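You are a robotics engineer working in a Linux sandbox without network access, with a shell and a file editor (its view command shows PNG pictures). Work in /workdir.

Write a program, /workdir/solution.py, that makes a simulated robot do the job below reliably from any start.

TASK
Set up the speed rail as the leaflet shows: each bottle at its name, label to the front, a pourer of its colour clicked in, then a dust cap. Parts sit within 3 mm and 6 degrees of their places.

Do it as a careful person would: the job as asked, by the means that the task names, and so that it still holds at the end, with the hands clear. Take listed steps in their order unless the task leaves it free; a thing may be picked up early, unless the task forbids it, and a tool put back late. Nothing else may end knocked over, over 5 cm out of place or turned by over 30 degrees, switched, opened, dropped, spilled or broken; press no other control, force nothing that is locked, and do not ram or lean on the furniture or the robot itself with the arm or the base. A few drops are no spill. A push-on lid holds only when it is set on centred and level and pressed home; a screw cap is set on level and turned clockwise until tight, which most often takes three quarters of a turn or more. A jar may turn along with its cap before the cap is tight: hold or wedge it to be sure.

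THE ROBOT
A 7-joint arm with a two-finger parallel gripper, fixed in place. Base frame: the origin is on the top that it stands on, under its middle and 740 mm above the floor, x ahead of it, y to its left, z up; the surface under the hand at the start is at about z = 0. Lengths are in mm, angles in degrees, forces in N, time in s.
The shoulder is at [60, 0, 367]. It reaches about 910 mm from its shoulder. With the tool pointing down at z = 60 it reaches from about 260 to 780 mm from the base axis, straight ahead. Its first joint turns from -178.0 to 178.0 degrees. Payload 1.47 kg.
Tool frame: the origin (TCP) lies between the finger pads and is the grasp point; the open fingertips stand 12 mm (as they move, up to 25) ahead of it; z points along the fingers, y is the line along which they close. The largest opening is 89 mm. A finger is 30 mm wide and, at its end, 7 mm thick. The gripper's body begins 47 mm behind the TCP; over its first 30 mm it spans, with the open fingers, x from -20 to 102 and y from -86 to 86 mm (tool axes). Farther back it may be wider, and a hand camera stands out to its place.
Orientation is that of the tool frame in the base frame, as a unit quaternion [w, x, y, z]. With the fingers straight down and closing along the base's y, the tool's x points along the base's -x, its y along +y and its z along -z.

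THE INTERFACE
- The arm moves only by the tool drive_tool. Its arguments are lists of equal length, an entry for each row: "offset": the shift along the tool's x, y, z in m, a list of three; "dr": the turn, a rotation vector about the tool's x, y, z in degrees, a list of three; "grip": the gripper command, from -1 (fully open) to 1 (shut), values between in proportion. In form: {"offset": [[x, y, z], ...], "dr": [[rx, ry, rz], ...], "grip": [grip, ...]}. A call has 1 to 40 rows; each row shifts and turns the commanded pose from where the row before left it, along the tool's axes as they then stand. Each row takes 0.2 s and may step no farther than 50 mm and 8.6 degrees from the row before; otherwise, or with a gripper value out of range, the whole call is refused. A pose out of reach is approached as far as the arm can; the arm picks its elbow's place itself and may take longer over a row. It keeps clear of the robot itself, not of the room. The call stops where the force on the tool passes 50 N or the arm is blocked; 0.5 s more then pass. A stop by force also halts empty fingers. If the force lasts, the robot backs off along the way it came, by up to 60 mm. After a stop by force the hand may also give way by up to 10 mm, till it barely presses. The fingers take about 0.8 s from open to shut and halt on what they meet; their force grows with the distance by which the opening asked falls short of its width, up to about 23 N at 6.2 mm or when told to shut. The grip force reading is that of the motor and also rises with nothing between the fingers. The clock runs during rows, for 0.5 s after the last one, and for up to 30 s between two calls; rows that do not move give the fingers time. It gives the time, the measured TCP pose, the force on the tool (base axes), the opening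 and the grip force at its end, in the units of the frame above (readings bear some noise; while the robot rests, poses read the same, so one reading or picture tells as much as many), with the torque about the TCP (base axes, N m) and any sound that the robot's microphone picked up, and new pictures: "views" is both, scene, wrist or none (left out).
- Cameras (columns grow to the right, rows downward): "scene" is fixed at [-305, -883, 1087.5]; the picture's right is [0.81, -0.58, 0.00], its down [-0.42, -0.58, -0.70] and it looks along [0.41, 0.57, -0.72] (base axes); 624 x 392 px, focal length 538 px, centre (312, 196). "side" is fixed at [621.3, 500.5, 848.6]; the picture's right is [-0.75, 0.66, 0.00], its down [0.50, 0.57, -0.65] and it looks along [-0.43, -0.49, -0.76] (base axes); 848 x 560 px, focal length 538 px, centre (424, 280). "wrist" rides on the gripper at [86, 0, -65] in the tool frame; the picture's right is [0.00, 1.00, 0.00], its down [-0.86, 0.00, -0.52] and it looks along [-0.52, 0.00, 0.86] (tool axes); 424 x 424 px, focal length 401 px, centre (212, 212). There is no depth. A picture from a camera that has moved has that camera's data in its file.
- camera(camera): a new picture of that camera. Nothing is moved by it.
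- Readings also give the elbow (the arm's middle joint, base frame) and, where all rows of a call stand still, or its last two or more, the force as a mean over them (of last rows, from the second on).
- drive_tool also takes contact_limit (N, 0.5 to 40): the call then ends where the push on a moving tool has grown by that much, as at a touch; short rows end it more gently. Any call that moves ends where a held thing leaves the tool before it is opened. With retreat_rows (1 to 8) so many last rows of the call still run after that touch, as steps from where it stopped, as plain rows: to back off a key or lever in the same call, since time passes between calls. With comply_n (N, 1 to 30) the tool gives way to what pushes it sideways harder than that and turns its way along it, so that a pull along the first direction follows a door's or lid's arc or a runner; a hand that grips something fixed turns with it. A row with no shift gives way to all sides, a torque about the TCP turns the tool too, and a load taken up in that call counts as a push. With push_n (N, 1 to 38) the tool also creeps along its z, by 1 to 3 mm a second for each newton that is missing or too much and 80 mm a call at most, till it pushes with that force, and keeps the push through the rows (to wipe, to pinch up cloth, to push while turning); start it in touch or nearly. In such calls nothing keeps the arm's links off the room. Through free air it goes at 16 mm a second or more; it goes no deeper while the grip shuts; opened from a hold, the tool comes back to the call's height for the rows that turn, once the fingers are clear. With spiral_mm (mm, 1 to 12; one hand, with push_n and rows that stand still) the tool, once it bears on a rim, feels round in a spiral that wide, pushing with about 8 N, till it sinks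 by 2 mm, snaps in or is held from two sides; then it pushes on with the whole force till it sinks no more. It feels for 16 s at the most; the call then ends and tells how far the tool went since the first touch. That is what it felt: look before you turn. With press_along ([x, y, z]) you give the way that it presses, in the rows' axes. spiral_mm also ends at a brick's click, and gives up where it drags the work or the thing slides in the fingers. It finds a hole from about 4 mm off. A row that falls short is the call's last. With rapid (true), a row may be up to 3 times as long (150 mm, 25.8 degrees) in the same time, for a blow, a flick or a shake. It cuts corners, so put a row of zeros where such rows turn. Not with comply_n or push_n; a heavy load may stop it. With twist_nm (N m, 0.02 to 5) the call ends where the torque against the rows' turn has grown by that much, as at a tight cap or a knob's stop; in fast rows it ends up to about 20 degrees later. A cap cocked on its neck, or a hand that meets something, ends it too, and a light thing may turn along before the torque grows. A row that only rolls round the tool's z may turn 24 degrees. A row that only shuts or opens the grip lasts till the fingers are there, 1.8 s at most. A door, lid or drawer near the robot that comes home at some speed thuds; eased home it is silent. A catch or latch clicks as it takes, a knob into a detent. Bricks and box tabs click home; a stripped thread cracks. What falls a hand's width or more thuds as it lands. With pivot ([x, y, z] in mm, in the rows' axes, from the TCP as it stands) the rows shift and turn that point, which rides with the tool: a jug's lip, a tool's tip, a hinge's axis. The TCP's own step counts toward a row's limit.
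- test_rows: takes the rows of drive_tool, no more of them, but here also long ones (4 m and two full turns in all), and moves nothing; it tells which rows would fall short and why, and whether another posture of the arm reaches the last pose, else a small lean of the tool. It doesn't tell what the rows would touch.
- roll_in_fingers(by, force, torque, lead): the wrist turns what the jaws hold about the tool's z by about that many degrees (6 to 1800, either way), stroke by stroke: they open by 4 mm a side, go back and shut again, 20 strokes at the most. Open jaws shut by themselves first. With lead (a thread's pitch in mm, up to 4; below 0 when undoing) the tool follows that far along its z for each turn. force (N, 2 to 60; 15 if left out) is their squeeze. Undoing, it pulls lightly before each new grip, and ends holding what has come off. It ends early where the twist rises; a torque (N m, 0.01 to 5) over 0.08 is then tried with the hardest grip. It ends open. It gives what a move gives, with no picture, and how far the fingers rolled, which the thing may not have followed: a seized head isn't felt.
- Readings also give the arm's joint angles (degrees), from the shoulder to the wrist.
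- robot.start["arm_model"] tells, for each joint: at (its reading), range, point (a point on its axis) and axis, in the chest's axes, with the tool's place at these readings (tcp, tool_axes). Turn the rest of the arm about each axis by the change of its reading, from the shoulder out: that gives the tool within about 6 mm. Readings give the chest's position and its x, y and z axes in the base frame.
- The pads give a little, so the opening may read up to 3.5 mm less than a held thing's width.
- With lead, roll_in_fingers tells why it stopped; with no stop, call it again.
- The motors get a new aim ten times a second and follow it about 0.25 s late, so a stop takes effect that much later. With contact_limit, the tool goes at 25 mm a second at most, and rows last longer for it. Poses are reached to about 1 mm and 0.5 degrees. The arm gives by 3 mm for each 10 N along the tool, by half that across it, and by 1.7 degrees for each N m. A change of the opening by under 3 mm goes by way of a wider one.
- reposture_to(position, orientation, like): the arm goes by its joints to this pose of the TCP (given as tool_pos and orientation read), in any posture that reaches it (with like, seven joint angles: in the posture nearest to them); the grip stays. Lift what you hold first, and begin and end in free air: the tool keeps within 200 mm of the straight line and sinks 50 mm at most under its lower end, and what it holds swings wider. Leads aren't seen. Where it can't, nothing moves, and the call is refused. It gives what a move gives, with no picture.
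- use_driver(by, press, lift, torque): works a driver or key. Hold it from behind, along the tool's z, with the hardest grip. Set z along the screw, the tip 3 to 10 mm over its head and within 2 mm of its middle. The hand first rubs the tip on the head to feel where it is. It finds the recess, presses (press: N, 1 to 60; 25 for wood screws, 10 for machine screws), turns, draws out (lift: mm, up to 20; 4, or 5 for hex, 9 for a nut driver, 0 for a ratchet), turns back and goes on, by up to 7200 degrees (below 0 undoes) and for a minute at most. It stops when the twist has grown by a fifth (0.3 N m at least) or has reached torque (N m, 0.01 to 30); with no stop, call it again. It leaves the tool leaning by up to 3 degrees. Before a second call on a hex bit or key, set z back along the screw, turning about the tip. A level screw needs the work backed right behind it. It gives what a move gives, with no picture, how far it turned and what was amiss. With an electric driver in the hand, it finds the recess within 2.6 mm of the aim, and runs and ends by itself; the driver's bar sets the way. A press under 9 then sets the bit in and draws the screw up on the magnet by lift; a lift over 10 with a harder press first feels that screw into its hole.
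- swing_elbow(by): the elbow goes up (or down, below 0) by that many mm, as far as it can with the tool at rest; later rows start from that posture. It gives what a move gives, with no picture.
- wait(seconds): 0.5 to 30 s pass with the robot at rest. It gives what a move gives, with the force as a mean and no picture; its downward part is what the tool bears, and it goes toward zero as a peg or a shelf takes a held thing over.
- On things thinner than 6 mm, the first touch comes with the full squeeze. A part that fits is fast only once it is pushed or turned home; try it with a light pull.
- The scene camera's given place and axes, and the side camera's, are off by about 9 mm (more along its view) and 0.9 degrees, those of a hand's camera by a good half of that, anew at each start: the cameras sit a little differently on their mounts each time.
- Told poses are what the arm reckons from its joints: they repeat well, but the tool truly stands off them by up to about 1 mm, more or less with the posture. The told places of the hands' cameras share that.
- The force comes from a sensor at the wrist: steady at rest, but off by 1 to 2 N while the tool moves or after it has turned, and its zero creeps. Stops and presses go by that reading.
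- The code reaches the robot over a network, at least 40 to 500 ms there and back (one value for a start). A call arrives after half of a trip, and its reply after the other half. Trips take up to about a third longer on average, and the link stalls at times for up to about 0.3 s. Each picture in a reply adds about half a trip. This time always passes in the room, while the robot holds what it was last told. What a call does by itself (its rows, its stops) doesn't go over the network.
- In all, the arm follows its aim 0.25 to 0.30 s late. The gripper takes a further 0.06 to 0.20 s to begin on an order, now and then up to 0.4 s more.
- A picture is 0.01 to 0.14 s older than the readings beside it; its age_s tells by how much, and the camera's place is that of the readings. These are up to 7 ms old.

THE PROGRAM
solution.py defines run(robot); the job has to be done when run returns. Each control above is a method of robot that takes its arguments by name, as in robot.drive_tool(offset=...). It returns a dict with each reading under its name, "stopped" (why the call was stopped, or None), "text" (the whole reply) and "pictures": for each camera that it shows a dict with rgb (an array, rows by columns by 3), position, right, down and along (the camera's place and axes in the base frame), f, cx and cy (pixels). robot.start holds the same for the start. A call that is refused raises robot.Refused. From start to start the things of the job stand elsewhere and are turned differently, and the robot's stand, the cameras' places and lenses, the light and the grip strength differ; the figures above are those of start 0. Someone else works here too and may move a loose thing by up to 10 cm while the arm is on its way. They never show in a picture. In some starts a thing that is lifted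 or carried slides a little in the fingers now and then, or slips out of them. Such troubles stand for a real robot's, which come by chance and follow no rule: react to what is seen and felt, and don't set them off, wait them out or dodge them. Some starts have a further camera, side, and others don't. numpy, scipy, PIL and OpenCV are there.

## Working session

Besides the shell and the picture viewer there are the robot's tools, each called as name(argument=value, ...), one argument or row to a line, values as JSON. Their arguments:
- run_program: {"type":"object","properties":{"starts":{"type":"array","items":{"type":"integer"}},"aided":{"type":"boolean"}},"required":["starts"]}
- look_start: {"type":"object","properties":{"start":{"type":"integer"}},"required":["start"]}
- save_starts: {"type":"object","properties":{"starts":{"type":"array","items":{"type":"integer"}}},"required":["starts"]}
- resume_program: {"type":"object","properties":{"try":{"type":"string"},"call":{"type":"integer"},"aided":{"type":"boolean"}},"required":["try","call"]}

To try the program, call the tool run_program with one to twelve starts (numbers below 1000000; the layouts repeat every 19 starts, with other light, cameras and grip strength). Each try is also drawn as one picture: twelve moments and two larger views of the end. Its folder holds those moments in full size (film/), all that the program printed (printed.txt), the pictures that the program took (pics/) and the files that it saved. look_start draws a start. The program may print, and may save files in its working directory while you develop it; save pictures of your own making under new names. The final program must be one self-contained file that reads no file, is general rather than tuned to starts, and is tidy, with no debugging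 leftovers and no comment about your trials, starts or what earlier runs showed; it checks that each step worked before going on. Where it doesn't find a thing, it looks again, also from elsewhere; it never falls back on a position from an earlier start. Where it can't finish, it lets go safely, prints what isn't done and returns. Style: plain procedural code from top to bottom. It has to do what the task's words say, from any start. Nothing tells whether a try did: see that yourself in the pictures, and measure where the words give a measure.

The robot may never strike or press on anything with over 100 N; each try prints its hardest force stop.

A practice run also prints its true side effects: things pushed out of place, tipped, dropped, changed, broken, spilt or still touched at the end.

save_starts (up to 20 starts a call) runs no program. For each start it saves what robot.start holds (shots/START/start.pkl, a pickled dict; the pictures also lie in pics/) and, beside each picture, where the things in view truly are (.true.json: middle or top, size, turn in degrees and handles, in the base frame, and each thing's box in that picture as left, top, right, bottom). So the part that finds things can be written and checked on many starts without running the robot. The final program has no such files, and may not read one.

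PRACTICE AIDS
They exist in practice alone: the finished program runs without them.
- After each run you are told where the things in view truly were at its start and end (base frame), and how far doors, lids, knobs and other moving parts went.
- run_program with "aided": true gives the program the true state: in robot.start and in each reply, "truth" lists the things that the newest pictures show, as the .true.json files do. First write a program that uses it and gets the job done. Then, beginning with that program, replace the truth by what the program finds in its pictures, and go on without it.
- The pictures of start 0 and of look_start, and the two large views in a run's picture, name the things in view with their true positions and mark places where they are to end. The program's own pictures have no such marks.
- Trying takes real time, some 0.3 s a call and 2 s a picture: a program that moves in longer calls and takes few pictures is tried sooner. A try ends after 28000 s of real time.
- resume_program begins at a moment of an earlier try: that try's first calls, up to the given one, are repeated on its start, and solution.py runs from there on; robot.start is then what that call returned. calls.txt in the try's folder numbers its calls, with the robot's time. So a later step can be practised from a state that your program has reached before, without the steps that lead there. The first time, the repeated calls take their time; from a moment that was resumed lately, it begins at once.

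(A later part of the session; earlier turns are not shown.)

```bash
cd /workdir; for s in 62 63 64 65 66 67; do echo "$s: $(grep -A1 'INJECT bottle' runs/026_start$s/log.txt | grep ': drop' | awk '{print $3}' | tr '\n' ' ')"; done; for s in 53 54 55 56 58 59; do echo "$s: $(grep -A1 'INJECT bottle' runs/024_start$s/log.txt | grep ': drop' | awk '{print $3}' | tr '\n' ' ')"; done; grep -v "CROSS\|refine\|read_label\|parts \[" runs/026_start67/log.txt | awk '/fit_part \[, pourer/{exit} {print}' | cut -c1-200
```

```text
62: tonic berry 
63: berry 
64: orange lemon 
65: lemon berry orange cola 
66: berry tonic orange 
67: lime tonic berry lemon 
53: tonic lemon lime orange cola 
54: orange berry 
55: lime berry orange cola 
56: lime berry orange cola 
58: tonic lime 
59: lemon tonic cola 
    1 c2 > survey [, 0]
   71 c32 > fit_part [, bottle, 3]
  110 c40 locate [, bottle, 3] -> [green bottle [286.7, -230.6, -0.4] t0 b0 s0.91/0.79, [v14, v15]]
  110 c40 plan_transfer [green bottle [286.7, -230.6, -0.4] t0 b0 s0.91/0.79, 3] -> [[[286.7, -230.6, 158.6], h31/l18], 26.5, -3.3]
  130 c51   ! [377.4, -67.7, 352.7] off 0.5 [-29, -15, 19, 126, 0, 85, -19] [-0.2, -0.2, 0.1] w 35.3  thud 
  130 c51 INJECT bottle [377.4, -67.7, 352.7]
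  130 c51 lime bottle: drop
  132 c53 > survey [, 0]
  192 c77 locate [, bottle, 3] -> [green bottle [394.6, -172.0, 26.2] t90 b-103 s0.83/0.78, [v25, v26]]
  192 c77 plan_rearranging [green bottle [394.6, -172.0, 26.2] t90 b-103 s0.83/0.78] -> [[[375.8, -256.6, 29.5], h-103/l8], 51, 0.0, False]
  205 c83 > set_down [, [419.0, -387.4, 28.5], h-120/l8]
  213 c86   ! [418.9, -388.2, 29.6] off 8.1 [-57, 43, 8, 109, 3, 30, 66] [0.2, -0.1, -2.6] w 49.7 stopped in row 15: the force on the tool changed by as much as was ask  
  216 c88 let_go [] -> green bottle [462.1, -312.4, 26.5] t90 b-120 s0.80/0.75
  227 c96 locate [, bottle, 3] -> [green bottle [469.0, -316.3, 26.6] t91 b-120 s0.85/0.81, [v28, v29]]
  227 c96 plan_rearranging [green bottle [469.0, -316.3, 26.6] t91 b-120 s0.85/0.81] -> [[[433.5, -379.1, 31.1], h60/l-38], 51, 0.0, True]
  241 c103 > set_down [, [438.2, -356.3, 71.8], h50/l54]
  252 c107   ! [438.6, -356.4, 71.8] off 7.0 [-26, 48, 2, 100, -59, 67, -32] [-0.2, 0.1, -3.3] w 49.7 stopped in row 16: the force on the tool changed by as much as was ask  
  254 c109 let_go [] -> green bottle [434.4, -361.0, -0.0] t0 b-94 s0.82/0.84
  265 c117 locate [, bottle, 3] -> [green bottle [434.3, -360.4, -1.4] t0 b-94 s0.91/0.79, [v31, v32]]
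  265 c117 plan_transfer [green bottle [434.3, -360.4, -1.4] t0 b-94 s0.91/0.79, 3] -> [[[434.3, -361.3, 157.6], h-108/l18], 26.5, -3.3]
  278 c124   ! [428.4, -239.8, 351.4] off 2.7 [-39, 3, 0, 108, 12, 81, 41] [-0.3, -1.1, -4.8] w 26.4   
  292 c132   ! [232.7, 9.2, 163.6] off 4.9 [-15, -30, 20, 171, 13, 55, -5] [-0.1, 0.1, -3.0] w 26.4 stopped in row 17: the force on the tool changed by as much as was ask  
  292 c132 lower_to [, -5, 6] -> True
  292 c132 bring_home [] -> True
  294 c134 let_go [] -> green bottle [235.3, 9.4, 6.0] t0 b-151 s0.86/0.78
  294 c135 is_seen [, green bottle [233.9, 9.2, 6.0] t0 b0 s0.86/0.78, 3] -> True
  301 c140 > fit_part [, bottle, 4]
  315 c149 locate [, bottle, 4] -> [blue bottle [436.1, -219.7, -1.1] t0 b0 s0.85/0.82, [v37, v38]]
  323 c153 plan_transfer [blue bottle [436.2, -220.0, -1.0] t0 b0 s0.89/0.72, 4] -> [[[436.2, -220.0, 158.0], h-35/l18], 26.5, -3.3]
  341 c164   ! [334.8, -121.7, 354.0] off 1.1 [-13, -19, -7, 129, -4, 87, -4] [0.0, 0.2, 0.2] w 35.3  thud 
  341 c164 INJECT bottle [334.8, -121.7, 354.0]
  341 c164 tonic bottle: drop
  344 c166 > survey [, 0]
  405 c190 locate [, bottle, 4] -> [blue bottle [327.0, -171.2, 27.3] t92 b-136 s0.86/0.84, [v49, v50]]
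  405 c190 plan_rearranging [blue bottle [327.0, -171.2, 27.3] t92 b-136 s0.86/0.84] -> [[[265.6, -229.7, 29.3], h-136/l22], 51, 0.0, False]
  420 c197 > set_down [, [446.7, -314.9, 30.5], h-120/l22]
  429 c200   ! [446.3, -314.7, 29.2] off 5.7 [-49, 41, 3, 112, 32, 36, 45] [-0.2, -0.3, -3.4] w 50.9 stopped in row 16: the force on the tool changed by as much as was ask  
  432 c202 let_go [] -> blue bottle [488.8, -241.6, 28.1] t93 b-120 s0.77/0.84
  441 c209 locate [, bottle, 4] -> [blue bottle [490.5, -241.7, 26.8] t92 b-121 s0.83/0.79, [v52, v53]]
  441 c209 plan_rearranging [blue bottle [490.5, -241.7, 26.8] t92 b-121 s0.83/0.79] -> [[[453.4, -303.5, 30.4], h59/l-38], 51, 0.0, True]
  458 c217 > set_down [, [454.6, -294.3, 71.5], h-150/l54]
  474 c224   ! [455.1, -294.1, 70.5] off 6.1 [-44, 39, -11, 119, 83, 61, 25] [-0.1, 0.2, -3.3] w 51.1 stopped in row 16: the force on the tool changed by as much as was ask  
  477 c226 let_go [] -> blue bottle [460.6, -290.8, -1.0] t0 b8 s0.82/0.78
  490 c235 locate [, bottle, 4] -> [blue bottle [462.7, -291.2, 0.1] t0 b0 s0.82/0.84, [v55, v56]]
  490 c235 plan_transfer [blue bottle [462.7, -291.2, 0.1] t0 b0 s0.82/0.84, 4] -> [[[462.7, -291.2, 159.1], h-154/l18], 26.5, 8.7]
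  523 c253   ! [230.1, -63.6, 164.9] off 4.7 [-12, -26, -1, 170, -9, 53, -15] [0.1, 0.1, -3.5] w 25.7 stopped in row 17: the force on the tool changed by as much as was ask  
  523 c253 lower_to [, -5, 6] -> True
  523 c253 bring_home [] -> True
  525 c255 let_go [] -> blue bottle [229.7, -63.5, 5.9] t0 b-21 s0.85/0.79
  525 c256 is_seen [, blue bottle [229.3, -63.1, 6.0] t0 b0 s0.85/0.79, 4] -> True
  531 c260 > fit_part [, bottle, 2]
  544 c269 locate [, bottle, 2] -> [red bottle [374.9, 265.5, 0.0] t0 b0 s0.90/0.84, [v61, v62]]
  544 c269 plan_transfer [red bottle [374.9, 265.5, 0.0] t0 b0 s0.90/0.84, 2] -> [[[374.9, 265.5, 159.0], h-12/l18], 26.5, -3.3]
  564 c280   ! [237.2, 80.9, 239.5] off 0.2 [24, -36, -7, 162, 2, 70, 21] [-0.2, 0.5, 0.0] w 35.3  thud 
  564 c280 INJECT bottle [237.2, 80.9, 239.5]
  564 c280 berry bottle: drop
  574 c289 is_seen [, red bottle [237.6, 80.7, 6.0] t0 b0 s0.00/0.00, 2] -> False
  574 c289 > survey [, 0]
  631 c314 locate [, bottle, 2] -> [red bottle [399.2, 0.4, 27.2] t92 b74 s0.86/0.82, [v75, v76]]
  631 c314 plan_rearranging [red bottle [399.2, 0.4, 27.2] t92 b74 s0.86/0.82] -> [[[411.9, 44.1, 30.4], h74/l15], 51, 0.0, False]
  645 c320 > set_down [, [522.8, -233.9, 32.5], h-110/l15]
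  662 c327   ! [523.4, -233.9, 30.8] off 5.4 [-31, 42, 1, 110, 26, 32, 56] [-0.3, 0.0, -2.7] w 50.9 stopped in row 17: the force on the tool changed by as much as was ask  
  666 c329 let_go [] -> red bottle [539.0, -190.5, 27.4] t92 b-110 s0.88/0.85
  675 c336 locate [, bottle, 2] -> [red bottle [535.6, -190.2, 26.3] t92 b-110 s0.85/0.86, [v78, v79]]
  675 c336 plan_rearranging [red bottle [535.6, -190.2, 26.3] t92 b-110 s0.85/0.86] -> [[[510.7, -257.8, 30.3], h70/l-38], 51, 0.0, True]
  691 c344 > set_down [, [514.4, -248.1, 71.7], h-140/l54]
  708 c351   ! [514.8, -247.8, 71.4] off 6.7 [-33, 43, -14, 113, 83, 64, 28] [-0.4, 0.3, -3.2] w 49.7 stopped in row 16: the force on the tool changed by as much as was ask  
  711 c353 let_go [] -> red bottle [519.4, -243.7, -0.3] t0 b-42 s0.85/0.83
  724 c362 locate [, bottle, 2] -> [red bottle [520.6, -244.0, -0.5] t0 b-42 s0.86/0.77, [v81, v82]]
  724 c362 plan_transfer [red bottle [520.6, -244.0, -0.5] t0 b-42 s0.86/0.77, 2] -> [[[520.9, -244.3, 158.5], h-75/l18], 26.5, -3.3]
  757 c381   ! [238.7, 81.0, 164.7] off 5.1 [16, -22, 1, 167, 9, 53, 14] [0.2, 0.1, -3.2] w 26.4 stopped in row 17: the force on the tool changed by as much as was ask  
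  757 c381 lower_to [, -5, 6] -> True
  757 c381 bring_home [] -> True
  760 c383 let_go [] -> red bottle [238.3, 81.0, 5.9] t0 b-98 s0.86/0.86
  760 c384 is_seen [, red bottle [238.1, 80.5, 6.0] t0 b0 s0.86/0.86, 2] -> True
  765 c388 > fit_part [, bottle, 5]
  778 c397 locate [, bottle, 5] -> [yellow bottle [119.6, 287.9, -0.5] t0 b0 s0.88/0.76, [v87, v88]]
  778 c397 plan_transfer [yellow bottle [119.6, 287.9, -0.5] t0 b0 s0.88/0.76, 5] -> [[[119.6, 287.9, 158.5], h-31/l18], 26.5, 32.7]
  796 c407   ! [333.1, 201.3, 352.2] off 0.8 [48, -15, -17, 126, 7, 81, 38] [-0.6, 0.1, -0.2] w 34.8  thud 
  796 c407 INJECT bottle [333.1, 201.3, 352.2]
  796 c407 lemon bottle: drop
  798 c409 > survey [, 0]
  859 c434 locate [, bottle, 5] -> [yellow bottle [318.1, 249.4, 26.4] t92 b23 s0.87/0.82, [v98, v99]]
  859 c434 plan_rearranging [yellow bottle [318.1, 249.4, 26.4] t92 b23 s0.87/0.82] -> [[[380.2, 276.0, 29.0], h23/l15], 51, 0.0, False]
  874 c441 > set_down [, [400.9, 394.8, 31.3], h130/l15]
  885 c445   ! [400.8, 394.6, 29.2] off 4.9 [51, 42, 2, 109, -29, 34, -52] [-0.1, 0.4, -2.9] w 50.9 stopped in row 16: the force on the tool changed by as much as was ask  
  888 c447 let_go [] -> yellow bottle [444.3, 342.5, 26.7] t92 b130 s0.82/0.80
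  897 c454 locate [, bottle, 5] -> [yellow bottle [445.4, 343.0, 26.2] t92 b130 s0.86/0.80, [v101, v102]]
  897 c454 plan_rearranging [yellow bottle [445.4, 343.0, 26.2] t92 b130 s0.86/0.80] -> [[[398.8, 398.0, 29.7], h-50/l-38], 51, 0.0, True]
  914 c462 > set_down [, [405.8, 392.3, 72.3], h110/l54]
  931 c468   ! [405.7, 392.3, 71.8] off 6.5 [56, 65, 12, 68, -45, 95, -27] [0.1, 0.2, -3.5] w 50.9 stopped in row 17: the force on the tool changed by as much as was ask  
  934 c470 let_go [] -> yellow bottle [407.8, 386.4, -0.5] t0 b-50 s0.82/0.83
  946 c479 locate [, bottle, 5] -> [yellow bottle [408.7, 385.6, -0.6] t0 b0 s0.90/0.85, [v104, v105]]
  946 c479 plan_transfer [yellow bottle [408.7, 385.6, -0.6] t0 b0 s0.90/0.85, 5] -> [[[408.7, 385.6, 158.4], h170/l18], 26.5, -63.3]
  983 c500   ! [225.5, -134.8, 165.4] off 6.0 [-28, -19, -17, 164, 0, 51, 19] [-0.2, 0.3, -3.6] w 26.4 stopped in row 17: the force on the tool changed by as much as was ask  
  983 c500 lower_to [, -5, 6] -> True
  983 c500 bring_home [] -> True
  986 c502 let_go [] -> yellow bottle [225.5, -135.0, 6.6] t0 b-83 s0.85/0.80
  986 c503 is_seen [, yellow bottle [225.6, -135.2, 6.0] t0 b0 s0.85/0.80, 5] -> True
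  990 c506 > fit_part [, bottle, 1]
 1000 c513 locate [, bottle, 1] -> [orange bottle [128.0, -185.2, -0.6] t0 b0 s0.70/0.83, [v110, v111]]
 1000 c513 plan_transfer [orange bottle [128.0, -185.2, -0.6] t0 b0 s0.70/0.83, 1] -> [[[128.0, -185.2, 158.4], h-7/l18], 26.5, -9.3]
 1033 c531   ! [243.4, 152.3, 165.0] off 5.3 [30, -16, 0, 162, 15, 48, 28] [0.4, 0.0, -3.0] w 25.9 stopped in row 17: the force on the tool changed by as much as was ask  
 1033 c531 lower_to [, -5, 6] -> True
 1033 c531 bring_home [] -> True
 1035 c533 let_go [] -> orange bottle [243.2, 152.3, 5.8] t0 b-43 s0.78/0.91
 1035 c534 is_seen [, orange bottle [242.4, 152.3, 6.0] t0 b0 s0.78/0.91, 1] -> True
 1041 c538 > fit_part [, bottle, 0]
 1050 c545 locate [, bottle, 0] -> [brown bottle [285.0, 317.5, -0.4] t0 b0 s0.64/0.81, [v116, v117]]
 1050 c545 plan_transfer [brown bottle [285.0, 317.5, -0.4] t0 b0 s0.64/0.81, 0] -> [[[285.0, 317.5, 158.6], h5/l18], 26.5, -3.3]
 1070 c558   ! [246.5, 224.6, 164.0] off 4.8 [41, -6, 1, 153, 17, 47, 32] [-0.2, -0.1, -3.0] w 26.4 stopped in row 17: the force on the tool changed by as much as was ask  
 1070 c558 lower_to [, -5, 6] -> True
 1070 c558 bring_home [] -> True
 1073 c560 let_go [] -> brown bottle [246.4, 224.3, 5.8] t0 b135 s0.50/0.86
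 1073 c561 is_seen [, brown bottle [246.6, 224.2, 6.0] t0 b0 s0.50/0.86, 0] -> True
```

```bash
cd /workdir && cat dev/build.sh && dev/build.sh && wc -l solution.py && cat dev/p0_head.py
```

```text
#!/bin/bash
cd /workdir/dev; cat p[0-9]_*.py "$@" > ../solution.py; python -m py_compile ../solution.py; wc -l ../solution.py
1486 ../solution.py
1486 solution.py
"""Set up the speed rail: six bottles, then their pourers, then the dust caps.

Lengths are in mm, angles in degrees, places in the base frame. A part is a dict
with its kind, its colour, the middle of its underside (foot) and its axis. The
hand's attitude is a heading (the way its camera side faces), a lean (of the
wrist toward that side) and a cant (sideways); in grasps it has no cant.
"""
from contextlib import suppress
from itertools import product

import cv2
import numpy as np
from scipy import ndimage
from scipy.optimize import least_squares
from scipy.spatial.distance import cdist
from scipy.spatial.transform import Rotation

# The leaflet's order, from left to right as seen from the front.
SYRUPS = ['cola', 'orange', 'berry', 'lime', 'tonic', 'lemon']
COLOURS = ['brown', 'orange', 'red', 'green', 'blue', 'yellow']
# Hue, its spread, and the least saturation of a pale and of a plain surface.
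HUES = dict(brown=(23, 18, 0.09, 0.24), orange=(22, 12, 0.33, 0.5), red=(-4, 13, 0.24, 0.42),
            green=(115, 40, 0.15, 0.3), blue=(220, 25, 0.2, 0.38), yellow=(50, 12, 0.34, 0.52))
BROWN_PLASTIC = (4, 26, 0.1, 0.1)

RAIL_SIZE = np.array([444.0, 84.0, 42.0])
WELL_PITCH, WELL_RADIUS = 72.0, 27.5
TRAY_SIZE = np.array([180.0, 100.0, 12.0])
TRAY_PITCH, TRAY_ROW = 60.0, 26.0
LABEL_HALF_ANGLE = 66.7
LEAFLET_SIZE = (425.0, 305.0)

# Each kind of part is a solid of revolution; heights count from its foot.
#   solid: (height, radius) along the opaque body    flanks: the same at both ends of straight sides
#   rims: its sharp circles                          sole, shank: rims and flanks that show only when it lies
#   core: (from, to, radius) of the coloured piece   balls: spheres that make up its bulk
#   least: the merit that a find needs               seat: the foot's height once it is in place
#   standing: (TCP height, width) of the grasp       lying: (pad height, width, depth under the axis)
#   holds: (pad height, width, turn of the hand) of the grasps that will do to shift it while it lies
SHAPES = {
    'bottle': dict(solid=[(0, 21.5), (4, 24.5), (100, 25), (112, 23.5)], length=156,
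                   flanks=[(45, 25.3, 98, 25.8), (133, 12.3, 147, 12.3)],
                   rims=[(112, 23.5), (156, 13.5)], sole=[(0, 21.5)], shank=[(10, 24.8, 40, 25.2)], core=(2, 112, 24),
                   balls=[(18, 27), (46, 27), (74, 27), (102, 27), (130, 15), (146, 15)],
                   least=0.08, seat=6.0, standing=(159, 26.5), lying=(70, 51, 21),
                   holds=[(70, 51, 0), (48, 51, 0), (88, 51, 0)]),
    'pourer': dict(solid=[(0, 7.5), (19.7, 8), (19.8, 13.5), (30.3, 13.5), (32, 12), (32.1, 5.2), (66, 3)], length=66,
                   flanks=[(21, 13.55, 29, 13.55), (42, 4.6, 53, 3.9), (55, 3.8, 63, 3.3)],
                   rims=[(19.8, 13.6), (30.3, 13.6), (66, 2.1)], sole=[(0.3, 7.5)], shank=[(2, 7.8, 9, 8), (11, 8, 18, 8.2)],
                   core=(20, 31, 13.5), balls=[(8, 9), (26, 15), (43, 6), (53, 5), (62, 5)],
                   least=0.14, seat=142.0, standing=(41, 27.5), lying=(25.5, 27.5, 10),
                   holds=[(25.5, 27.5, 0), (33, 66, 90), (61, 8, 0)]),
    'cap': dict(solid=[(0, 9.2), (39, 9.25), (41, 8)], length=41,
                flanks=[(2, 9.27, 36, 9.27)],
                rims=[(0, 9.15), (39.9, 8.95)], sole=[], shank=[], core=(0, 41, 9.25),
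                balls=[(8, 10), (21, 10), (34, 10)],
                least=0.26, seat=174.0, standing=(43, 18.5), lying=(25, 18.5, 7),
                holds=[(20, 18.5, 0), (20.5, 41, 90), (5, 18.5, 0), (36, 18.5, 0)]),
}
COLLAR_HOLD = (171, 27)

UP = np.array([0.0, 0.0, 1.0])
SHOULDER = np.array([60.0, 0.0, 367.0])
PLATE = np.array([5.0, 43.5, 50.0]), np.eye(3), np.array([135.0, 173.5, 50.0])
POLE = np.array([-95.0, 178.0, 600.0]), np.eye(3), np.array([30.0, 30.0, 500.0])
CRUISE_HEIGHT, SWEEP_RADIUS, EASY_REACH = 360.0, 340.0, 420.0
OPEN, GAPE = 88.8, 16.0
EYE = np.array([86.0, 0.0, -65.0])
GAZE = np.array([-0.517, 0.0, 0.856])

# What is known so far of the robot and of the room.
hand = {}
room = {}


# ---------------------------------------------------------------- geometry

def unit(v):
    return v / np.maximum(np.linalg.norm(v, axis=-1, keepdims=True), 1e-9)


def wrap(angle):
    return (angle + 180) % 360 - 180


def ramp(x, low, high):
    return np.clip((x - low) / (high - low), 0, 1)


def without(things, skip):
    return [thing for thing in things if not any(thing is other for other in skip)]


def toward(angle):
    a = np.radians(angle)
    return np.stack([np.cos(a), np.sin(a), np.zeros_like(a)], -1)


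def bearing(v):
    return np.degrees(np.arctan2(v[..., 1], v[..., 0]))


def span(v):
    """Length of v as seen from above."""
    return np.hypot(v[..., 0], v[..., 1])


def azimuth(p):
    return bearing(p - SHOULDER)


def at_height(p, z):
    return p * np.array([1.0, 1.0, 0.0]) + np.multiply.outer(z, UP)


def polar(angle, radius, z):
    return at_height(SHOULDER + np.expand_dims(radius, -1) * toward(angle), z)


def turn(vector):
    return Rotation.from_rotvec(vector, degrees=True).as_matrix()


def angle_about(axis, start, end):
    return np.degrees(np.arctan2((np.cross(start, end) * axis).sum(-1), (start * end).sum(-1)))


def attitude(heading, lean, cant=0.0):
    angles = np.stack(np.broadcast_arrays(heading, cant, lean), -1)
    return Rotation.from_euler('ZXY', angles, degrees=True).as_matrix() * [1, -1, -1]


def heading_of(rotation):
    return bearing(rotation[..., 1]) + 90


def lean_for(upward):
    """The lean at which this direction in the tool's axes points up."""
    return np.degrees(np.arctan2(-upward[0], -upward[2]))


def box_distance(points, box):
    centre, axes, half = box
    beyond = np.abs((points - centre) @ axes) - half
    return np.linalg.norm(np.maximum(beyond, 0), axis=-1) + np.minimum(beyond.max(-1), 0)


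def middle(part):
    low, high, _ = SHAPES[part['kind']]['core']
    return part['foot'] + part['axis'] * (low + high) / 2


def end_for_end(part):
    return dict(part, foot=2 * middle(part) - part['foot'], axis=-part['axis'])


def tilt(part):
    return np.degrees(np.arccos(np.clip(part['axis'][2], -1, 1)))


def balls_of(part):
    heights, radii = np.array(SHAPES[part['kind']]['balls'], float).T
    return np.column_stack([part['foot'] + heights[:, None] * part['axis'], radii])


def into_tool(part, place, rotation):
    return dict(part, foot=(part['foot'] - place) @ rotation, axis=part['axis'] @ rotation)


def out_of_tool(part, place, rotation):
    return dict(part, foot=place + rotation @ part['foot'], axis=rotation @ part['axis'])


def wells(rail):
    """Middles of the six wells' mouths for a rail at (x, y, yaw)."""
    return at_height(rail, RAIL_SIZE[2]) + toward(rail[2]) * WELL_PITCH * (np.arange(6)[:, None] - 2.5)


def rail_box(rail):
    return at_height(rail, RAIL_SIZE[2] / 2), turn(UP * rail[2]), RAIL_SIZE / 2


def finger_reach(opening):
    """How far the fingertips stand ahead of the TCP."""
    return 25.3 - 13.3 * (opening / OPEN) ** 3
```

```bash
cd /workdir && cat dev/p1_vision.py
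```

```text
# ---------------------------------------------------------------- pictures

def make_view(picture, position, rotation, opening, distance):
    """A hand-camera picture with its told pose and a mask of what the fingers leave free."""
    axes = Rotation.from_matrix(np.array([picture['right'], picture['down'], picture['along']]).T).as_matrix()
    view = dict(rgb=np.asarray(picture['rgb'], np.float32), axes=axes, f=picture['f'],
                place=position + axes @ [0, -40.0, -100.1], tool=(position, rotation), scale=picture['f'] / distance,
                centre=np.array([picture['cx'], picture['cy']]) - 0.5)
    view['free'] = np.ones(view['rgb'].shape[:2], np.float32)
    tip = finger_reach(opening)
    for side in (-1, 1):
        for inner, outer, back, front in ((-1, 9, -38, 1), (3, 18, -45, -15), (-1, 60, -60, -36)):
            box = np.array([[x, side * (opening / 2 + y), tip + z]
                            for x in (-16, 16) for y in (inner, outer) for z in (back, front)])
            corners = project(view, position + box @ rotation.T)
            cv2.fillConvexPoly(view['free'], cv2.convexHull(corners.astype(np.int32)), 0)
    return view


def camera_pose(view, mount=None):
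    mount = room['mount'] if mount is None else mount
    return view['place'] + view['axes'] @ mount[:3], view['axes'] @ turn(mount[3:])


def project(view, points, mount=None):
    eye, axes = camera_pose(view, mount)
    local = (points - eye) @ axes
    return view['centre'] + view['f'] * local[..., :2] / np.maximum(local[..., 2:], 1)


def sample(image, pixels):
    where = [pixels[..., 1], pixels[..., 0]]
    if image.ndim == 2:
        return ndimage.map_coordinates(image, where, order=1)
    return np.stack([ndimage.map_coordinates(image[..., k], where, order=1, mode='nearest') for k in range(3)], -1)


def table_white(views):
    pixels = np.concatenate([view['rgb'][::4, ::4].reshape(-1, 3) for view in views])
    light = pixels.sum(1)
    low, high = np.percentile(light, [50, 90])
    return np.median(pixels[(light >= low) & (light <= high)], 0)


def colour_map(view, kind, colour, upright):
    """How well each pixel fits such a part, from 0 to 1. Upright bottles mirror the table and look pale."""
    key = kind, colour, bool(upright and kind == 'bottle')
    if key not in view:
        rgb = cv2.GaussianBlur(view['rgb'], (0, 0), 1.0) / room['white']
        hue, sat, val = cv2.split(cv2.cvtColor(rgb.astype(np.float32), cv2.COLOR_RGB2HSV))
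        ground = ndimage.grey_closing(val, int(3.6 * SHAPES[kind]['core'][2] * view['scale']))
        darker = ramp(val / (ground + 0.01), 0.85, 0.68)
        if colour == 'black':
            fit = darker * ramp(sat * val, 0.11, 0.07) * np.clip(3 * np.log(0.65 / (val + 0.02)), 0, 6)
        else:
            centre, width, pale, strong = BROWN_PLASTIC if (kind, colour) == ('pourer', 'brown') else HUES[colour]
            least = pale if key[2] else strong
            fit = ramp(np.abs(wrap(hue - centre)), 1.2 * width, 0.8 * width) * ramp(sat, 0.75 * least, 1.2 * least)
        if colour == 'brown':
            fit *= (0.4 + 0.6 * darker) * ramp(val, 0.8, 0.63) * ramp(sat * val, 0.38, 0.29)
        if colour == 'orange':
            fit *= ramp(sat * val, 0.18, 0.26)
        view[key] = ndimage.grey_closing(fit, int(22 * view['scale'])) if kind == 'bottle' else fit
    return view[key]


def edge_profiles(view, points, tangents, reach):
    """Pixels and normals of outline points, with the edge strength at half-pixel steps across them."""
    pixels = project(view, points)
    along = unit(project(view, points + 0.2 * tangents) - pixels)
    normals = along[:, ::-1] * [1, -1]
    steps = np.arange(-2 * reach, 2 * reach + 1) / 2
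    lines = pixels[:, None] + steps[:, None] * normals[:, None]
    rgb = sum(sample(view['rgb'], lines + k * along[:, None]) for k in (-1, 0, 1)) / 3
    slope = ndimage.gaussian_filter1d(np.sqrt(rgb / room['white'] + 0.02), 1.4, axis=1, order=1, mode='nearest')
    return pixels, normals, 100 * np.linalg.norm(slope, axis=2) * sample(view['free'], lines)


def nearest_edges(strength, expected, width):
    """For each profile, the offset of the best edge near the expected one, and a weight for it."""
    steps = (np.arange(1, strength.shape[1] - 1) - strength.shape[1] // 2) / 2
    left, mid, right = strength[:, :-2], strength[:, 1:-1], strength[:, 2:]
    miss = (steps - np.reshape(expected, (-1, 1))) / width
    worth = mid * (mid > left) * (mid >= right) * (left * right > 0) * np.exp(-miss ** 2 / 2) * (np.abs(miss) < 2)
    best = np.arange(len(mid)), worth.argmax(1)
    bend = np.minimum(left[best] - 2 * mid[best] + right[best], -1e-6)
    offsets = steps[best[1]] + np.clip((left[best] - right[best]) / bend / 4, -0.25, 0.25)
    return offsets, ramp(mid[best], 0.5, 2.0) * (worth[best] > 0)


# ---------------------------------------------------------------- the rail, the camera's mount, the leaflet

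def find_rail(views):
    """The rail's (x, y, yaw) from its row of six round wells, or None."""
    cell = 2.0
    xs, ys = np.arange(-200, 800, cell), np.arange(-700, 700, cell)
    plane = np.stack(np.meshgrid(xs, ys, RAIL_SIZE[2:], indexing='ij'), -1)[:, :, 0]
    total, count = 0, 0.5
    for view in views:
        pixels = project(view, plane)
        grey = sample(np.log(view['rgb'].mean(2) / room['white'].mean() + 0.1), pixels)
        free = ndimage.minimum_filter(sample(view['free'], pixels), 7)
        slope = np.stack([ndimage.gaussian_filter(grey, 1.2, order=o) * free for o in ((1, 0), (0, 1))], -1)
        sharp, across, ring = ramp(span(slope), 0.006, 0.02), unit(slope), 0
        for ray in toward(np.arange(0, 360, 15.0))[:, :2]:
            shift = np.round(-ray * WELL_RADIUS / cell).astype(int)
            ring = ring + np.roll(sharp * ramp(np.abs(across @ ray), 0.88, 0.97), shift, (0, 1)) / 24
        whole = ndimage.minimum_filter(free, int(1.5 * WELL_RADIUS / cell))
        total, count = total + whole * ndimage.maximum_filter(ring, 13), count + whole
    roundness = ndimage.gaussian_filter(total / count, 2.5)
    best, rail, yaws = 0.18, None, np.arange(0, 360, 0.5)
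    for peak in np.argwhere((roundness == ndimage.maximum_filter(roundness, 15)) & (roundness > 0.3)):
        for first in range(3):
            row = peak + toward(yaws)[:, None, :2] * (np.arange(0, 5.1, 0.5)[:, None] - first) * WELL_PITCH / cell
            along = sample(roundness, row[..., ::-1])
            scores = (along[:, ::2].mean(1) + along[:, ::2].min(1)) / 2 - along[:, 1::2].mean(1)
            k = scores.argmax()
            if scores[k] > best:
                best, rail = scores[k], np.append(row[k].mean(0) * cell + [xs[0], ys[0]], yaws[k])
    if rail is not None:
        rail[2] = wrap(rail[2] + 180 * (abs(wrap(rail[2] + 90 - azimuth(at_height(rail, 0)))) > 90))
    return rail


def calibrate(views, doubt=1.0):
    """Fit the rail and the camera's mount together, to the empty wells' rims and the open fingers' edges.

    The doubt scales how far the mount may still be off. Tells whether the fit was good; only then it is taken over.
    """
    angles = np.arange(0, 6 * 360, 7.5)
    empty = np.repeat([('bottle', well) not in room['seated'] for well in range(6)], len(angles) // 6)
    still = dict(views[0], rgb=np.median([view['rgb'] for view in views], 0))
    still['free'] = np.ones_like(still['free'])
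    position, rotation = still['tool']
    marks = np.array([[(15, side * (47.5 + k), 10.7), (3 * k, side * 43.35, 9)]
                      for side in (-1, 1) for k in (-1, 0, 1)]).reshape(-1, 3) @ rotation.T + position
    mark_lines = np.tile(rotation.T[[1, 0]], (6, 1))
    guess = start = np.append(room['mount'], room['rail'])
    leeway = np.append(doubt * np.repeat([8, 0.8], 3), [20, 20, 2])

    def rims(rail):
        return np.repeat(wells(rail), len(angles) // 6, 0) + WELL_RADIUS * toward(rail[2] + angles)

    def misfit(x):
        return np.concatenate([(x - start) / leeway] + [
            ((project(view, marks if view is still else rims(x[6:]), x[:6]) - found) * normals).sum(1) * weights
            for view, found, normals, weights in seen])

    for width in (12, 8, 5, 3, 2, 2):
        room['mount'], rail = guess[:6], guess[6:]
        seen, rays = [], toward(rail[2] + angles)
        for view in views + [still]:
            points, lines = (marks, mark_lines) if view is still else (rims(rail), np.cross(UP, rays))
            reach = max(width, 6) if view is still else width
            pixels, normals, strength = edge_profiles(view, points, lines, reach + 2)
            offsets, weights = nearest_edges(strength, 0, reach)
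            weights = weights * ((width < 8) / 2 if view is still else empty)
            if view is not still and width < 4:
                weights = weights * ((unit(camera_pose(view)[0] - points) * rays).sum(1) > -0.1) / 2
            seen.append((view, pixels + offsets[:, None] * normals, normals, weights))
        fit = least_squares(misfit, guess, x_scale=leeway, loss='soft_l1', f_scale=width / 8)
        guess, errors = fit.x, np.abs(fit.fun[fit.fun != 0])
    good = len(errors) > 12 + empty.sum() and np.median(errors) < 0.2 and np.linalg.norm(guess[:3]) < 40
    room['mount'], room['rail'] = np.split(guess if good else start, [6])
    return good


def raised_spots(views):
    """Places above the table of the small marks that two neighbouring views both show."""
    sift, seen, spots = cv2.SIFT_create(800, contrastThreshold=0.02), [], [np.zeros((0, 3))]
    for view in views:
        grey = np.clip((view['rgb'] / room['white']).mean(2) * 200, 0, 255).astype(np.uint8)
        marks, looks = sift.detectAndCompute(grey, view['free'].astype(np.uint8))
        if marks:
            eye, axes = camera_pose(view)
            rays = np.array([np.append(mark.pt - view['centre'], view['f']) for mark in marks]) @ axes.T
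            seen.append((eye, unit(rays), unit(looks)))
    for (eye_a, rays_a, looks_a), (eye_b, rays_b, looks_b) in zip(seen, seen[1:]):
        planes = unit(np.cross(eye_b - eye_a, rays_a))
        alike = looks_a @ looks_b.T * (np.abs(planes @ rays_b.T) < 0.006)
        rays_b = rays_b[alike.argmax(1)]
        crossing = np.cross(rays_a, rays_b)
        depths = (np.cross(eye_b - eye_a, rays_b) * crossing).sum(1) / ((crossing ** 2).sum(1) + 1e-12)
        spots.append((eye_a + depths[:, None] * rays_a)[alike.max(1) > 0.75])
    spots = np.concatenate(spots)
    return spots[(spots[:, 2] > 15) & (spots[:, 2] < 300) & (span(spots - SHOULDER) > 300)]


def find_leaflet(views):
    """The slanted board of the leaflet as a box (middle, axes, half sizes), or None."""
    spots, flat = raised_spots(views), []
    if len(spots) < 20:
        return None
    for a, b, c in spots[np.random.default_rng(0).integers(len(spots), size=(1500, 3))]:
        normal = unit(np.cross(b - a, c - a))
        near = spots[np.abs((spots - a) @ normal) < 3]
        if 0.3 < abs(normal[2]) < 0.7 and len(near) > len(flat):
            flat = near
    if len(flat) < 20:
        return None
    flat = flat[np.argsort(np.sort(cdist(flat, flat), 1)[:, 4])[:int(0.92 * len(flat))]]
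    normal = np.linalg.svd(flat - flat.mean(0))[2][2]
    normal = normal * np.sign(normal[2])
    across = unit(np.cross(UP, normal))
    upward = np.cross(normal, across)
    places = (flat - flat.mean(0)) @ across
    centre = flat.mean(0) + across * (places.min() + places.max()) / 2
    centre += upward * (LEAFLET_SIZE[1] / 2 - centre[2] / upward[2])
    half_width = max(LEAFLET_SIZE[0] - 20 - np.ptp(places) / 2, LEAFLET_SIZE[0] / 2)
    return centre, np.array([across, upward, normal]).T, np.array([half_width + 10, LEAFLET_SIZE[1] / 2, 4])


# ---------------------------------------------------------------- finding and measuring parts

def colour_scores(kind, colour, middles, axes, views):
    """For each guess, how much more of the colour lies inside the core's outline than around it."""
    low, high, radius = SHAPES[kind]['core']
    half = (high - low) / 2
    arc = np.radians([20, 65, 115, 160, 200, 245, 295, 340])
    sideways = np.append(np.cos(arc), [1, 1, 1, -1, -1, -1])[:, None]
    endways = np.append(np.sin(arc), np.zeros(6))[:, None]
    lengthways = np.append(np.sign(np.sin(arc)), [-0.6, 0, 0.6] * 2)[:, None]
    total, count = 0, 0.15
    for view in views:
        sight = unit(camera_pose(view)[0] - middles)
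        side = unit(np.cross(axes, sight))
        end = np.cross(axes, side) * np.sign((axes * sight).sum(1, keepdims=True))
        pixels = project(view, np.array([
            middles[:, None] + axes[:, None] * lengthways * max(half + margin * radius, 0)
            + (side[:, None] * sideways + end[:, None] * endways) * radius * (1 + margin)
            for margin in (-0.6, -0.22, 0.3)]))
        fits = sample(colour_map(view, kind, colour, np.all(axes[:, 2] > 0.85)), pixels)
        contrast, free = np.clip(fits[:2] - fits[2], -1, 1).mean(0), sample(view['free'], pixels[2])
        crossing = middles + sight * np.maximum(90 - middles[:, 2:], 0) / np.maximum(sight[:, 2:], 0.1)
        weight = ramp(free.mean(1), 0.4, 0.9) * (box_distance(crossing, PLATE) > 5)
        total, count = total + weight * (contrast * free).sum(1) / (free.sum(1) + 1e-6), count + weight
    return total / count


def search(kind, colour, views, around=SHOULDER, radius=800.0):
    """Likely parts of that kind and colour within the radius, standing or lying; the best first."""
    low, high, girth = SHAPES[kind]['core']
    steps = np.arange(-radius, radius + 1, girth / 3)
    grid = np.stack(np.meshgrid(steps, steps, [0.0], indexing='ij'), -1).reshape(-1, 3)
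    grid = grid[span(grid) <= radius] + at_height(around, 0)
    grid = grid[box_distance(grid + 50 * UP, PLATE) > -15]
    guesses = []
    on_rail = RAIL_SIZE[2] * (box_distance(grid + UP, rail_box(room['rail'])) < 0)
    floors = [3 + on_rail, 3] if kind == 'bottle' else [1 + on_rail, TRAY_SIZE[2]]
    stances = [((low + high) / 2, [UP]), (girth, toward(np.arange(0, 180, 10.0)))]
    for floor, (height, axes) in product(floors, stances):
        middles = at_height(grid, floor + height)
        total, count = 0, 0.15
        for view in views:
            size = girth * view['scale']
            fit = colour_map(view, kind, colour, axes[0][2]) * view['free']
            blob = ndimage.uniform_filter(fit, int(size)) - 0.8 * ndimage.uniform_filter(fit, int(6 * size))
            pixels = project(view, middles)
            total, count = total + sample(blob, pixels), count + sample(view['free'], pixels)
        likely = np.argsort(-total / count)[:1200]
        middles = middles[likely[(total / count)[likely] > 0.15]]
        for axis in axes:
            scores = colour_scores(kind, colour, middles, np.tile(axis, (len(middles), 1)), views)
            guesses += [(score, place, axis) for score, place in zip(scores, middles) if score > 0.25]
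    found = []
    for score, place, axis in sorted(guesses, key=lambda guess: -guess[0]):
        if len(found) == (40 if kind == 'cap' else 8) or (found and kind != 'cap' and score < found[0]['score'] / 2):
            break
        if all(span(place - middle(part)) > 2.2 * girth or abs(place[2] - middle(part)[2]) > 0.1 for part in found):
            found.append(dict(kind=kind, colour=colour, foot=place - axis * (low + high) / 2, axis=axis, score=score))
    return found


def outline(part, eye):
    """Points on the part's edges that the eye can see, with their tangents."""
    shape, axis = SHAPES[part['kind']], part['axis']
    heights, radii = np.array(shape['solid']).T
    eye_height = (eye - part['foot']) @ axis
    near = unit(eye - part['foot'] - eye_height * axis)
    frame = np.array([near, np.cross(axis, near), axis])
    eye = frame @ (eye - part['foot'])
    points, tangents = [], []
    for height, radius in shape['rims'] + (shape['sole'] if tilt(part) > 30 else []):
        rays = toward(np.linspace(0, 360, int(2.4 * radius), endpoint=False))
        points.append(radius * rays + height * UP)
        tangents.append(np.cross(UP, rays))
    for low, low_radius, high, high_radius in shape['flanks'] + (shape['shank'] if tilt(part) > 30 else []):
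        z, r = np.linspace([low, low_radius], [high, high_radius], 3 + int((high - low) / 6)).T
        taper = (r[-1] - r[0]) / (high - low)
        cosine = (r + taper * (eye[2] - z)) / max(eye[0], 1e-6)
        grazed = np.abs(cosine) < 0.9
        for side in (-1, 1):
            rays = toward(side * np.degrees(np.arccos(cosine[grazed])))
            points.append(r[grazed, None] * rays + z[grazed, None] * UP)
            tangents.append(UP + taper * rays)
    points, tangents = np.concatenate(points), np.concatenate(tangents)
    way = points[:, None] + unit(eye - points)[:, None] * np.geomspace(1, 60, 16)[:, None]
    seen = (span(way) > np.interp(way[..., 2], heights, radii, left=0, right=0) - 0.15).all(1)
    return part['foot'] + points[seen] @ frame, tangents[seen] @ frame


def freedoms(shifts, turns, frame=np.eye(3)):
    """The ways in which a part may be off, each as large as is likely, along and about a frame's axes."""
    return np.diag(np.append(shifts, turns).astype(float)) @ np.kron(np.eye(2), frame.T)


def refine(part, views, ways, slack=5.0):
    """The part moved so that its outline lies on the pictures' edges; 'support' is the share that does."""
    centre, amounts = middle(part), np.zeros(len(ways))
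    for width in (None, None, 2.0, 1.5, 1.0, 1.0):
        change = amounts @ ways
        spin = turn(change[3:])
        moved = dict(part, foot=centre + change[:3] + spin @ (part['foot'] - centre), axis=spin @ part['axis'])
        rows, gaps, trust, support = [np.zeros((0, len(ways)))], [[]], [[]], []
        for view in views:
            eye = camera_pose(view)[0]
            points, tangents = outline(moved, eye)
            free = sample(view['free'], project(view, points)) > 0.9
            if free.sum() < max(10, 0.2 * len(free)):
                continue
            points, tangents = points[free], tangents[free]
            reach = 0 if width else int(slack * view['f'] / np.linalg.norm(eye - centre)) + 1
            pixels, normals, strength = edge_profiles(view, points, tangents, reach + 4)
            shifts = np.mgrid[-reach:reach + 1, -reach:reach + 1].reshape(2, -1).T
            shifts = shifts[span(shifts) <= reach]
            columns = np.round(2 * (shifts @ normals.T + reach + 4)).astype(int)
            votes = np.sqrt(np.minimum(strength, 5))[np.arange(len(points)), columns].mean(1)
            shift = shifts[np.argmax(votes * (1 - 0.15 * span(shifts) / max(reach, 1)))]
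            offsets, weights = nearest_edges(strength, normals @ shift, width or 1.5)
            motions = ways[:, None, :3] + np.cross(np.radians(ways[:, None, 3:]), points - middle(moved))
            rows.append(((project(view, points + 0.01 * motions) - pixels) * normals).sum(2).T * 100)
            gaps.append(offsets)
            trust.append(weights)
            support.append(np.mean(weights * (np.abs(offsets) < 0.6 + 200 / np.linalg.norm(eye - centre))))
        rows, gaps, trust = np.concatenate(rows), np.concatenate(gaps), np.concatenate(trust)
        weights = trust
        for _ in range(4):
            step = np.linalg.solve(rows.T * weights @ rows + np.eye(len(ways)), rows.T * weights @ gaps - amounts)
            weights = trust / (1 + (gaps - rows @ step) ** 2)
        amounts = amounts + step
    moved['support'] = np.mean(support) if support else 0.0
    moved['score'] = colour_scores(part['kind'], part['colour'], middle(moved)[None], moved['axis'][None], views)[0]
    return moved


def settle(part, views, slack=5.0):
    """Refine a part that stands or lies at rest."""
    if tilt(part) < 30:
        return refine(part, views, freedoms([6, 6, 1.5], [0, 0, 0]), slack)
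    for _ in range(2):
        part = refine(part, views, freedoms([6, 6, 0.7], [0, 1.2, 8], turn(UP * bearing(part['axis']))), slack)
    return part


def merit(part):
    return part['score'] * part['support'] ** 2


def spout_bearing(pourer, views):
    """The way that a lying pourer points, from its black cork to its spout."""
    side = unit(np.cross(pourer['axis'], UP))
    patch = np.array([z * pourer['axis'] + y * side for z in range(12, 24, 2) for y in (-5, -4, 4, 5)])
    ahead, behind = [sum(sample(view['rgb'], project(view, middle(pourer) + way * patch)).mean() for view in views)
                     for way in (1, -1)]
    return bearing(pourer['axis']) + 180 * (ahead < behind)


def fit_resting(guess, views):
    """The best pose near a rough guess, which doesn't tell which way a lying part points."""
    if tilt(guess) > 30 and guess['kind'] == 'pourer':
        ahead, half = spout_bearing(guess, views), np.linalg.norm(middle(guess) - guess['foot'])
        axes = [unit(toward(ahead + skew) + rise * UP) for rise in (0, 0.36) for skew in (-8, 0, 8)]
        return max((settle(dict(guess, foot=middle(guess) - half * axis, axis=axis), views) for axis in axes), key=merit)
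    if tilt(guess) > 30 and guess['kind'] == 'bottle':
        parts = [settle(part, views, slack) for part in (guess, end_for_end(guess)) for slack in (7, 15)]
        return max(parts + [settle(end_for_end(part), views) for part in parts], key=merit)
    return settle(guess, views, 15 if guess['kind'] == 'bottle' else 5)


def nearest_views(part, views):
    return sorted(views, key=lambda view: np.linalg.norm(project(view, middle(part)) - view['centre']))[:3]


def fit_leaning(guess, views):
    """The best pose near a guess for a part that may lean on something: first by its colour, then by its edges."""
    low, high, girth = SHAPES[guess['kind']]['core']
    centres, axes, chance = middle(guess)[None], np.zeros((1, 3)), np.random.default_rng(0)
    for spread in (0.4, 0.3, 0.2):
        parents = chance.integers(len(axes), size=1500)
        centres = centres[parents] + spread * girth * chance.normal(size=(1500, 3))
        axes = unit(axes[parents] + spread * chance.normal(size=(1500, 3)))
        best = np.argsort(-colour_scores(guess['kind'], guess['colour'], centres, axes, views))[:25]
        centres, axes = centres[best], axes[best]
    parts = [dict(guess, foot=centre - axis * (low + high) / 2, axis=axis) for centre, axis in zip(centres, axes)]
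    for keep in (5, 2, 1):
        parts += [end_for_end(part) for part in parts]
        parts = [refine(part, views, freedoms([6, 6, 6], [8, 8, 8]), 3 + girth / 6) for part in parts]
        parts = sorted(parts, key=merit, reverse=True)[:keep]
    return parts[0]


def distinct(parts, known):
    """The parts, the surest first, less those that stand where a surer or a known one does."""
    kept = []
    for part in sorted(parts, key=merit, reverse=True):
        if all(span(middle(part) - middle(other)) > 17 for other in known + kept):
            kept.append(part)
    return kept


def has_its_colour(part, views):
    return part['kind'] == 'cap' or part['colour'] == max(COLOURS, key=lambda colour: colour_scores(
        part['kind'], colour, middle(part)[None], part['axis'][None], nearest_views(part, views))[0])


def find(guesses, views, count, known):
    """The surest parts that the views show near the guesses: that many at most, and none of the known ones."""
    parts = [fit_resting(guess, nearest_views(guess, views)) for guess in guesses]
    parts = distinct([part for part in parts if has_its_colour(part, views)], known)
    if any(part['support'] < 0.7 for part in parts[:count]):
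        for part in parts[:count + 2]:
            leaning = fit_leaning(part, nearest_views(part, views)) if part['support'] < 0.7 else part
            if leaning['support'] > part['support'] + 0.1:
                parts.append(leaning)
    return [part for part in distinct(parts, known) if merit(part) > SHAPES[part['kind']]['least']][:count]


def label_bearing(bottle, views):
    """The way that a standing bottle's label faces, and whether an edge of it was seen to make that exact."""
    angles = np.arange(0, 360, 0.5)
    rings = bottle['foot'] + 26.1 * toward(angles) + np.array([81, 86, 90, 92, 94, 99, 101])[:, None, None] * UP
    evidence, edges = np.zeros(len(angles)), []
    for view in views:
        eye, pixels = camera_pose(view)[0], project(view, rings)
        off = wrap(angles - bearing(eye - bottle['foot']))
        paleness = (sample(view['rgb'], pixels) / room['white']).min(2)
        paper = ramp(paleness[3:5].mean(0) - paleness[5:].mean(0), 0.08, 0.22)
        seen = (np.abs(off) < 56) * sample(view['free'], pixels).min(0) * (sight_gap(rings[1], eye, [bottle]) > 1)
        evidence += seen * (paper - 0.5)
        slope = ndimage.gaussian_filter1d(paleness[:5].mean(0), 3, order=1, mode='wrap')
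        edges.append((off, slope * seen, ndimage.minimum_filter1d(seen, 49, mode='wrap') > 0.9))
    votes = ndimage.uniform_filter1d(evidence, int(4 * LABEL_HALF_ANGLE), mode='wrap')
    votes = ndimage.gaussian_filter1d(votes, 3, mode='wrap') + 0.1 * ndimage.gaussian_filter1d(votes, 100, mode='wrap')
    if 'facing' in bottle:
        votes += 0.02 * np.cos(np.radians(angles - bottle['facing']))
    rough = angles[votes.argmax()]
    errors, weights = [], []
    for off, slope, plain in edges:
        for side in (-1, 1):
            miss = wrap(angles - rough - side * LABEL_HALF_ANGLE)
            k = np.argmax(-side * slope * (np.abs(miss) < 8))
            if -side * slope[k] > 0.015 and abs(miss[k]) < 7 and plain[k]:
                errors.append(miss[k])
                weights.append(np.cos(np.radians(off[k])) ** 4)
    return (rough + np.average(errors, weights=weights), True) if errors else (rough, False)


def bore_darkness(cap, way, views):
    """How surely one end of a cap is its bore (1), which holds a deep shadow, or its closed end (-1)."""
    end, votes = middle(cap) + way * 20.5 * cap['axis'], 0.0
    disc = np.concatenate([radius * toward(np.arange(0, 360, 20.0))[:, :2] for radius in (1.5, 3, 4.5, 6)])
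    for view in views:
        eye = camera_pose(view)[0]
        sight = unit(eye - end)
        if sight_gap(end[None], eye, [cap])[0] > 0:
            side = unit(np.cross(sight, cap['axis']))
            top = np.cross(cap['axis'], side)
            face, flank = [np.percentile(sample(view['rgb'], project(view, spots)).mean(1), 10) for spots in (
                end + disc @ [side, top], middle(cap) + 8 * top + disc @ [side, 2 * cap['axis']])]
            votes += (2 * ramp(face / (flank + 0.1), 0.55, 0.27) - 1) * ramp(way * sight @ cap['axis'], 0.25, 0.6)
    return np.clip(votes, -1, 1)


def looks_black(cap, view):
    """Whether the view shows nothing but black where the cap would hide the steel spout."""
    side = unit(np.cross(cap['axis'], camera_pose(view)[0] - cap['foot']))
    pixels = project(view, np.array([cap['foot'] + z * cap['axis'] + y * side
                                     for z in range(6, 32, 2) for y in range(-4, 5)]))
    light = (sample(view['rgb'], pixels) / room['white']).max(1)
    return sample(view['free'], pixels).mean() > 0.8 and np.median(light) < 0.45 and np.ptp(light) < 0.25
```

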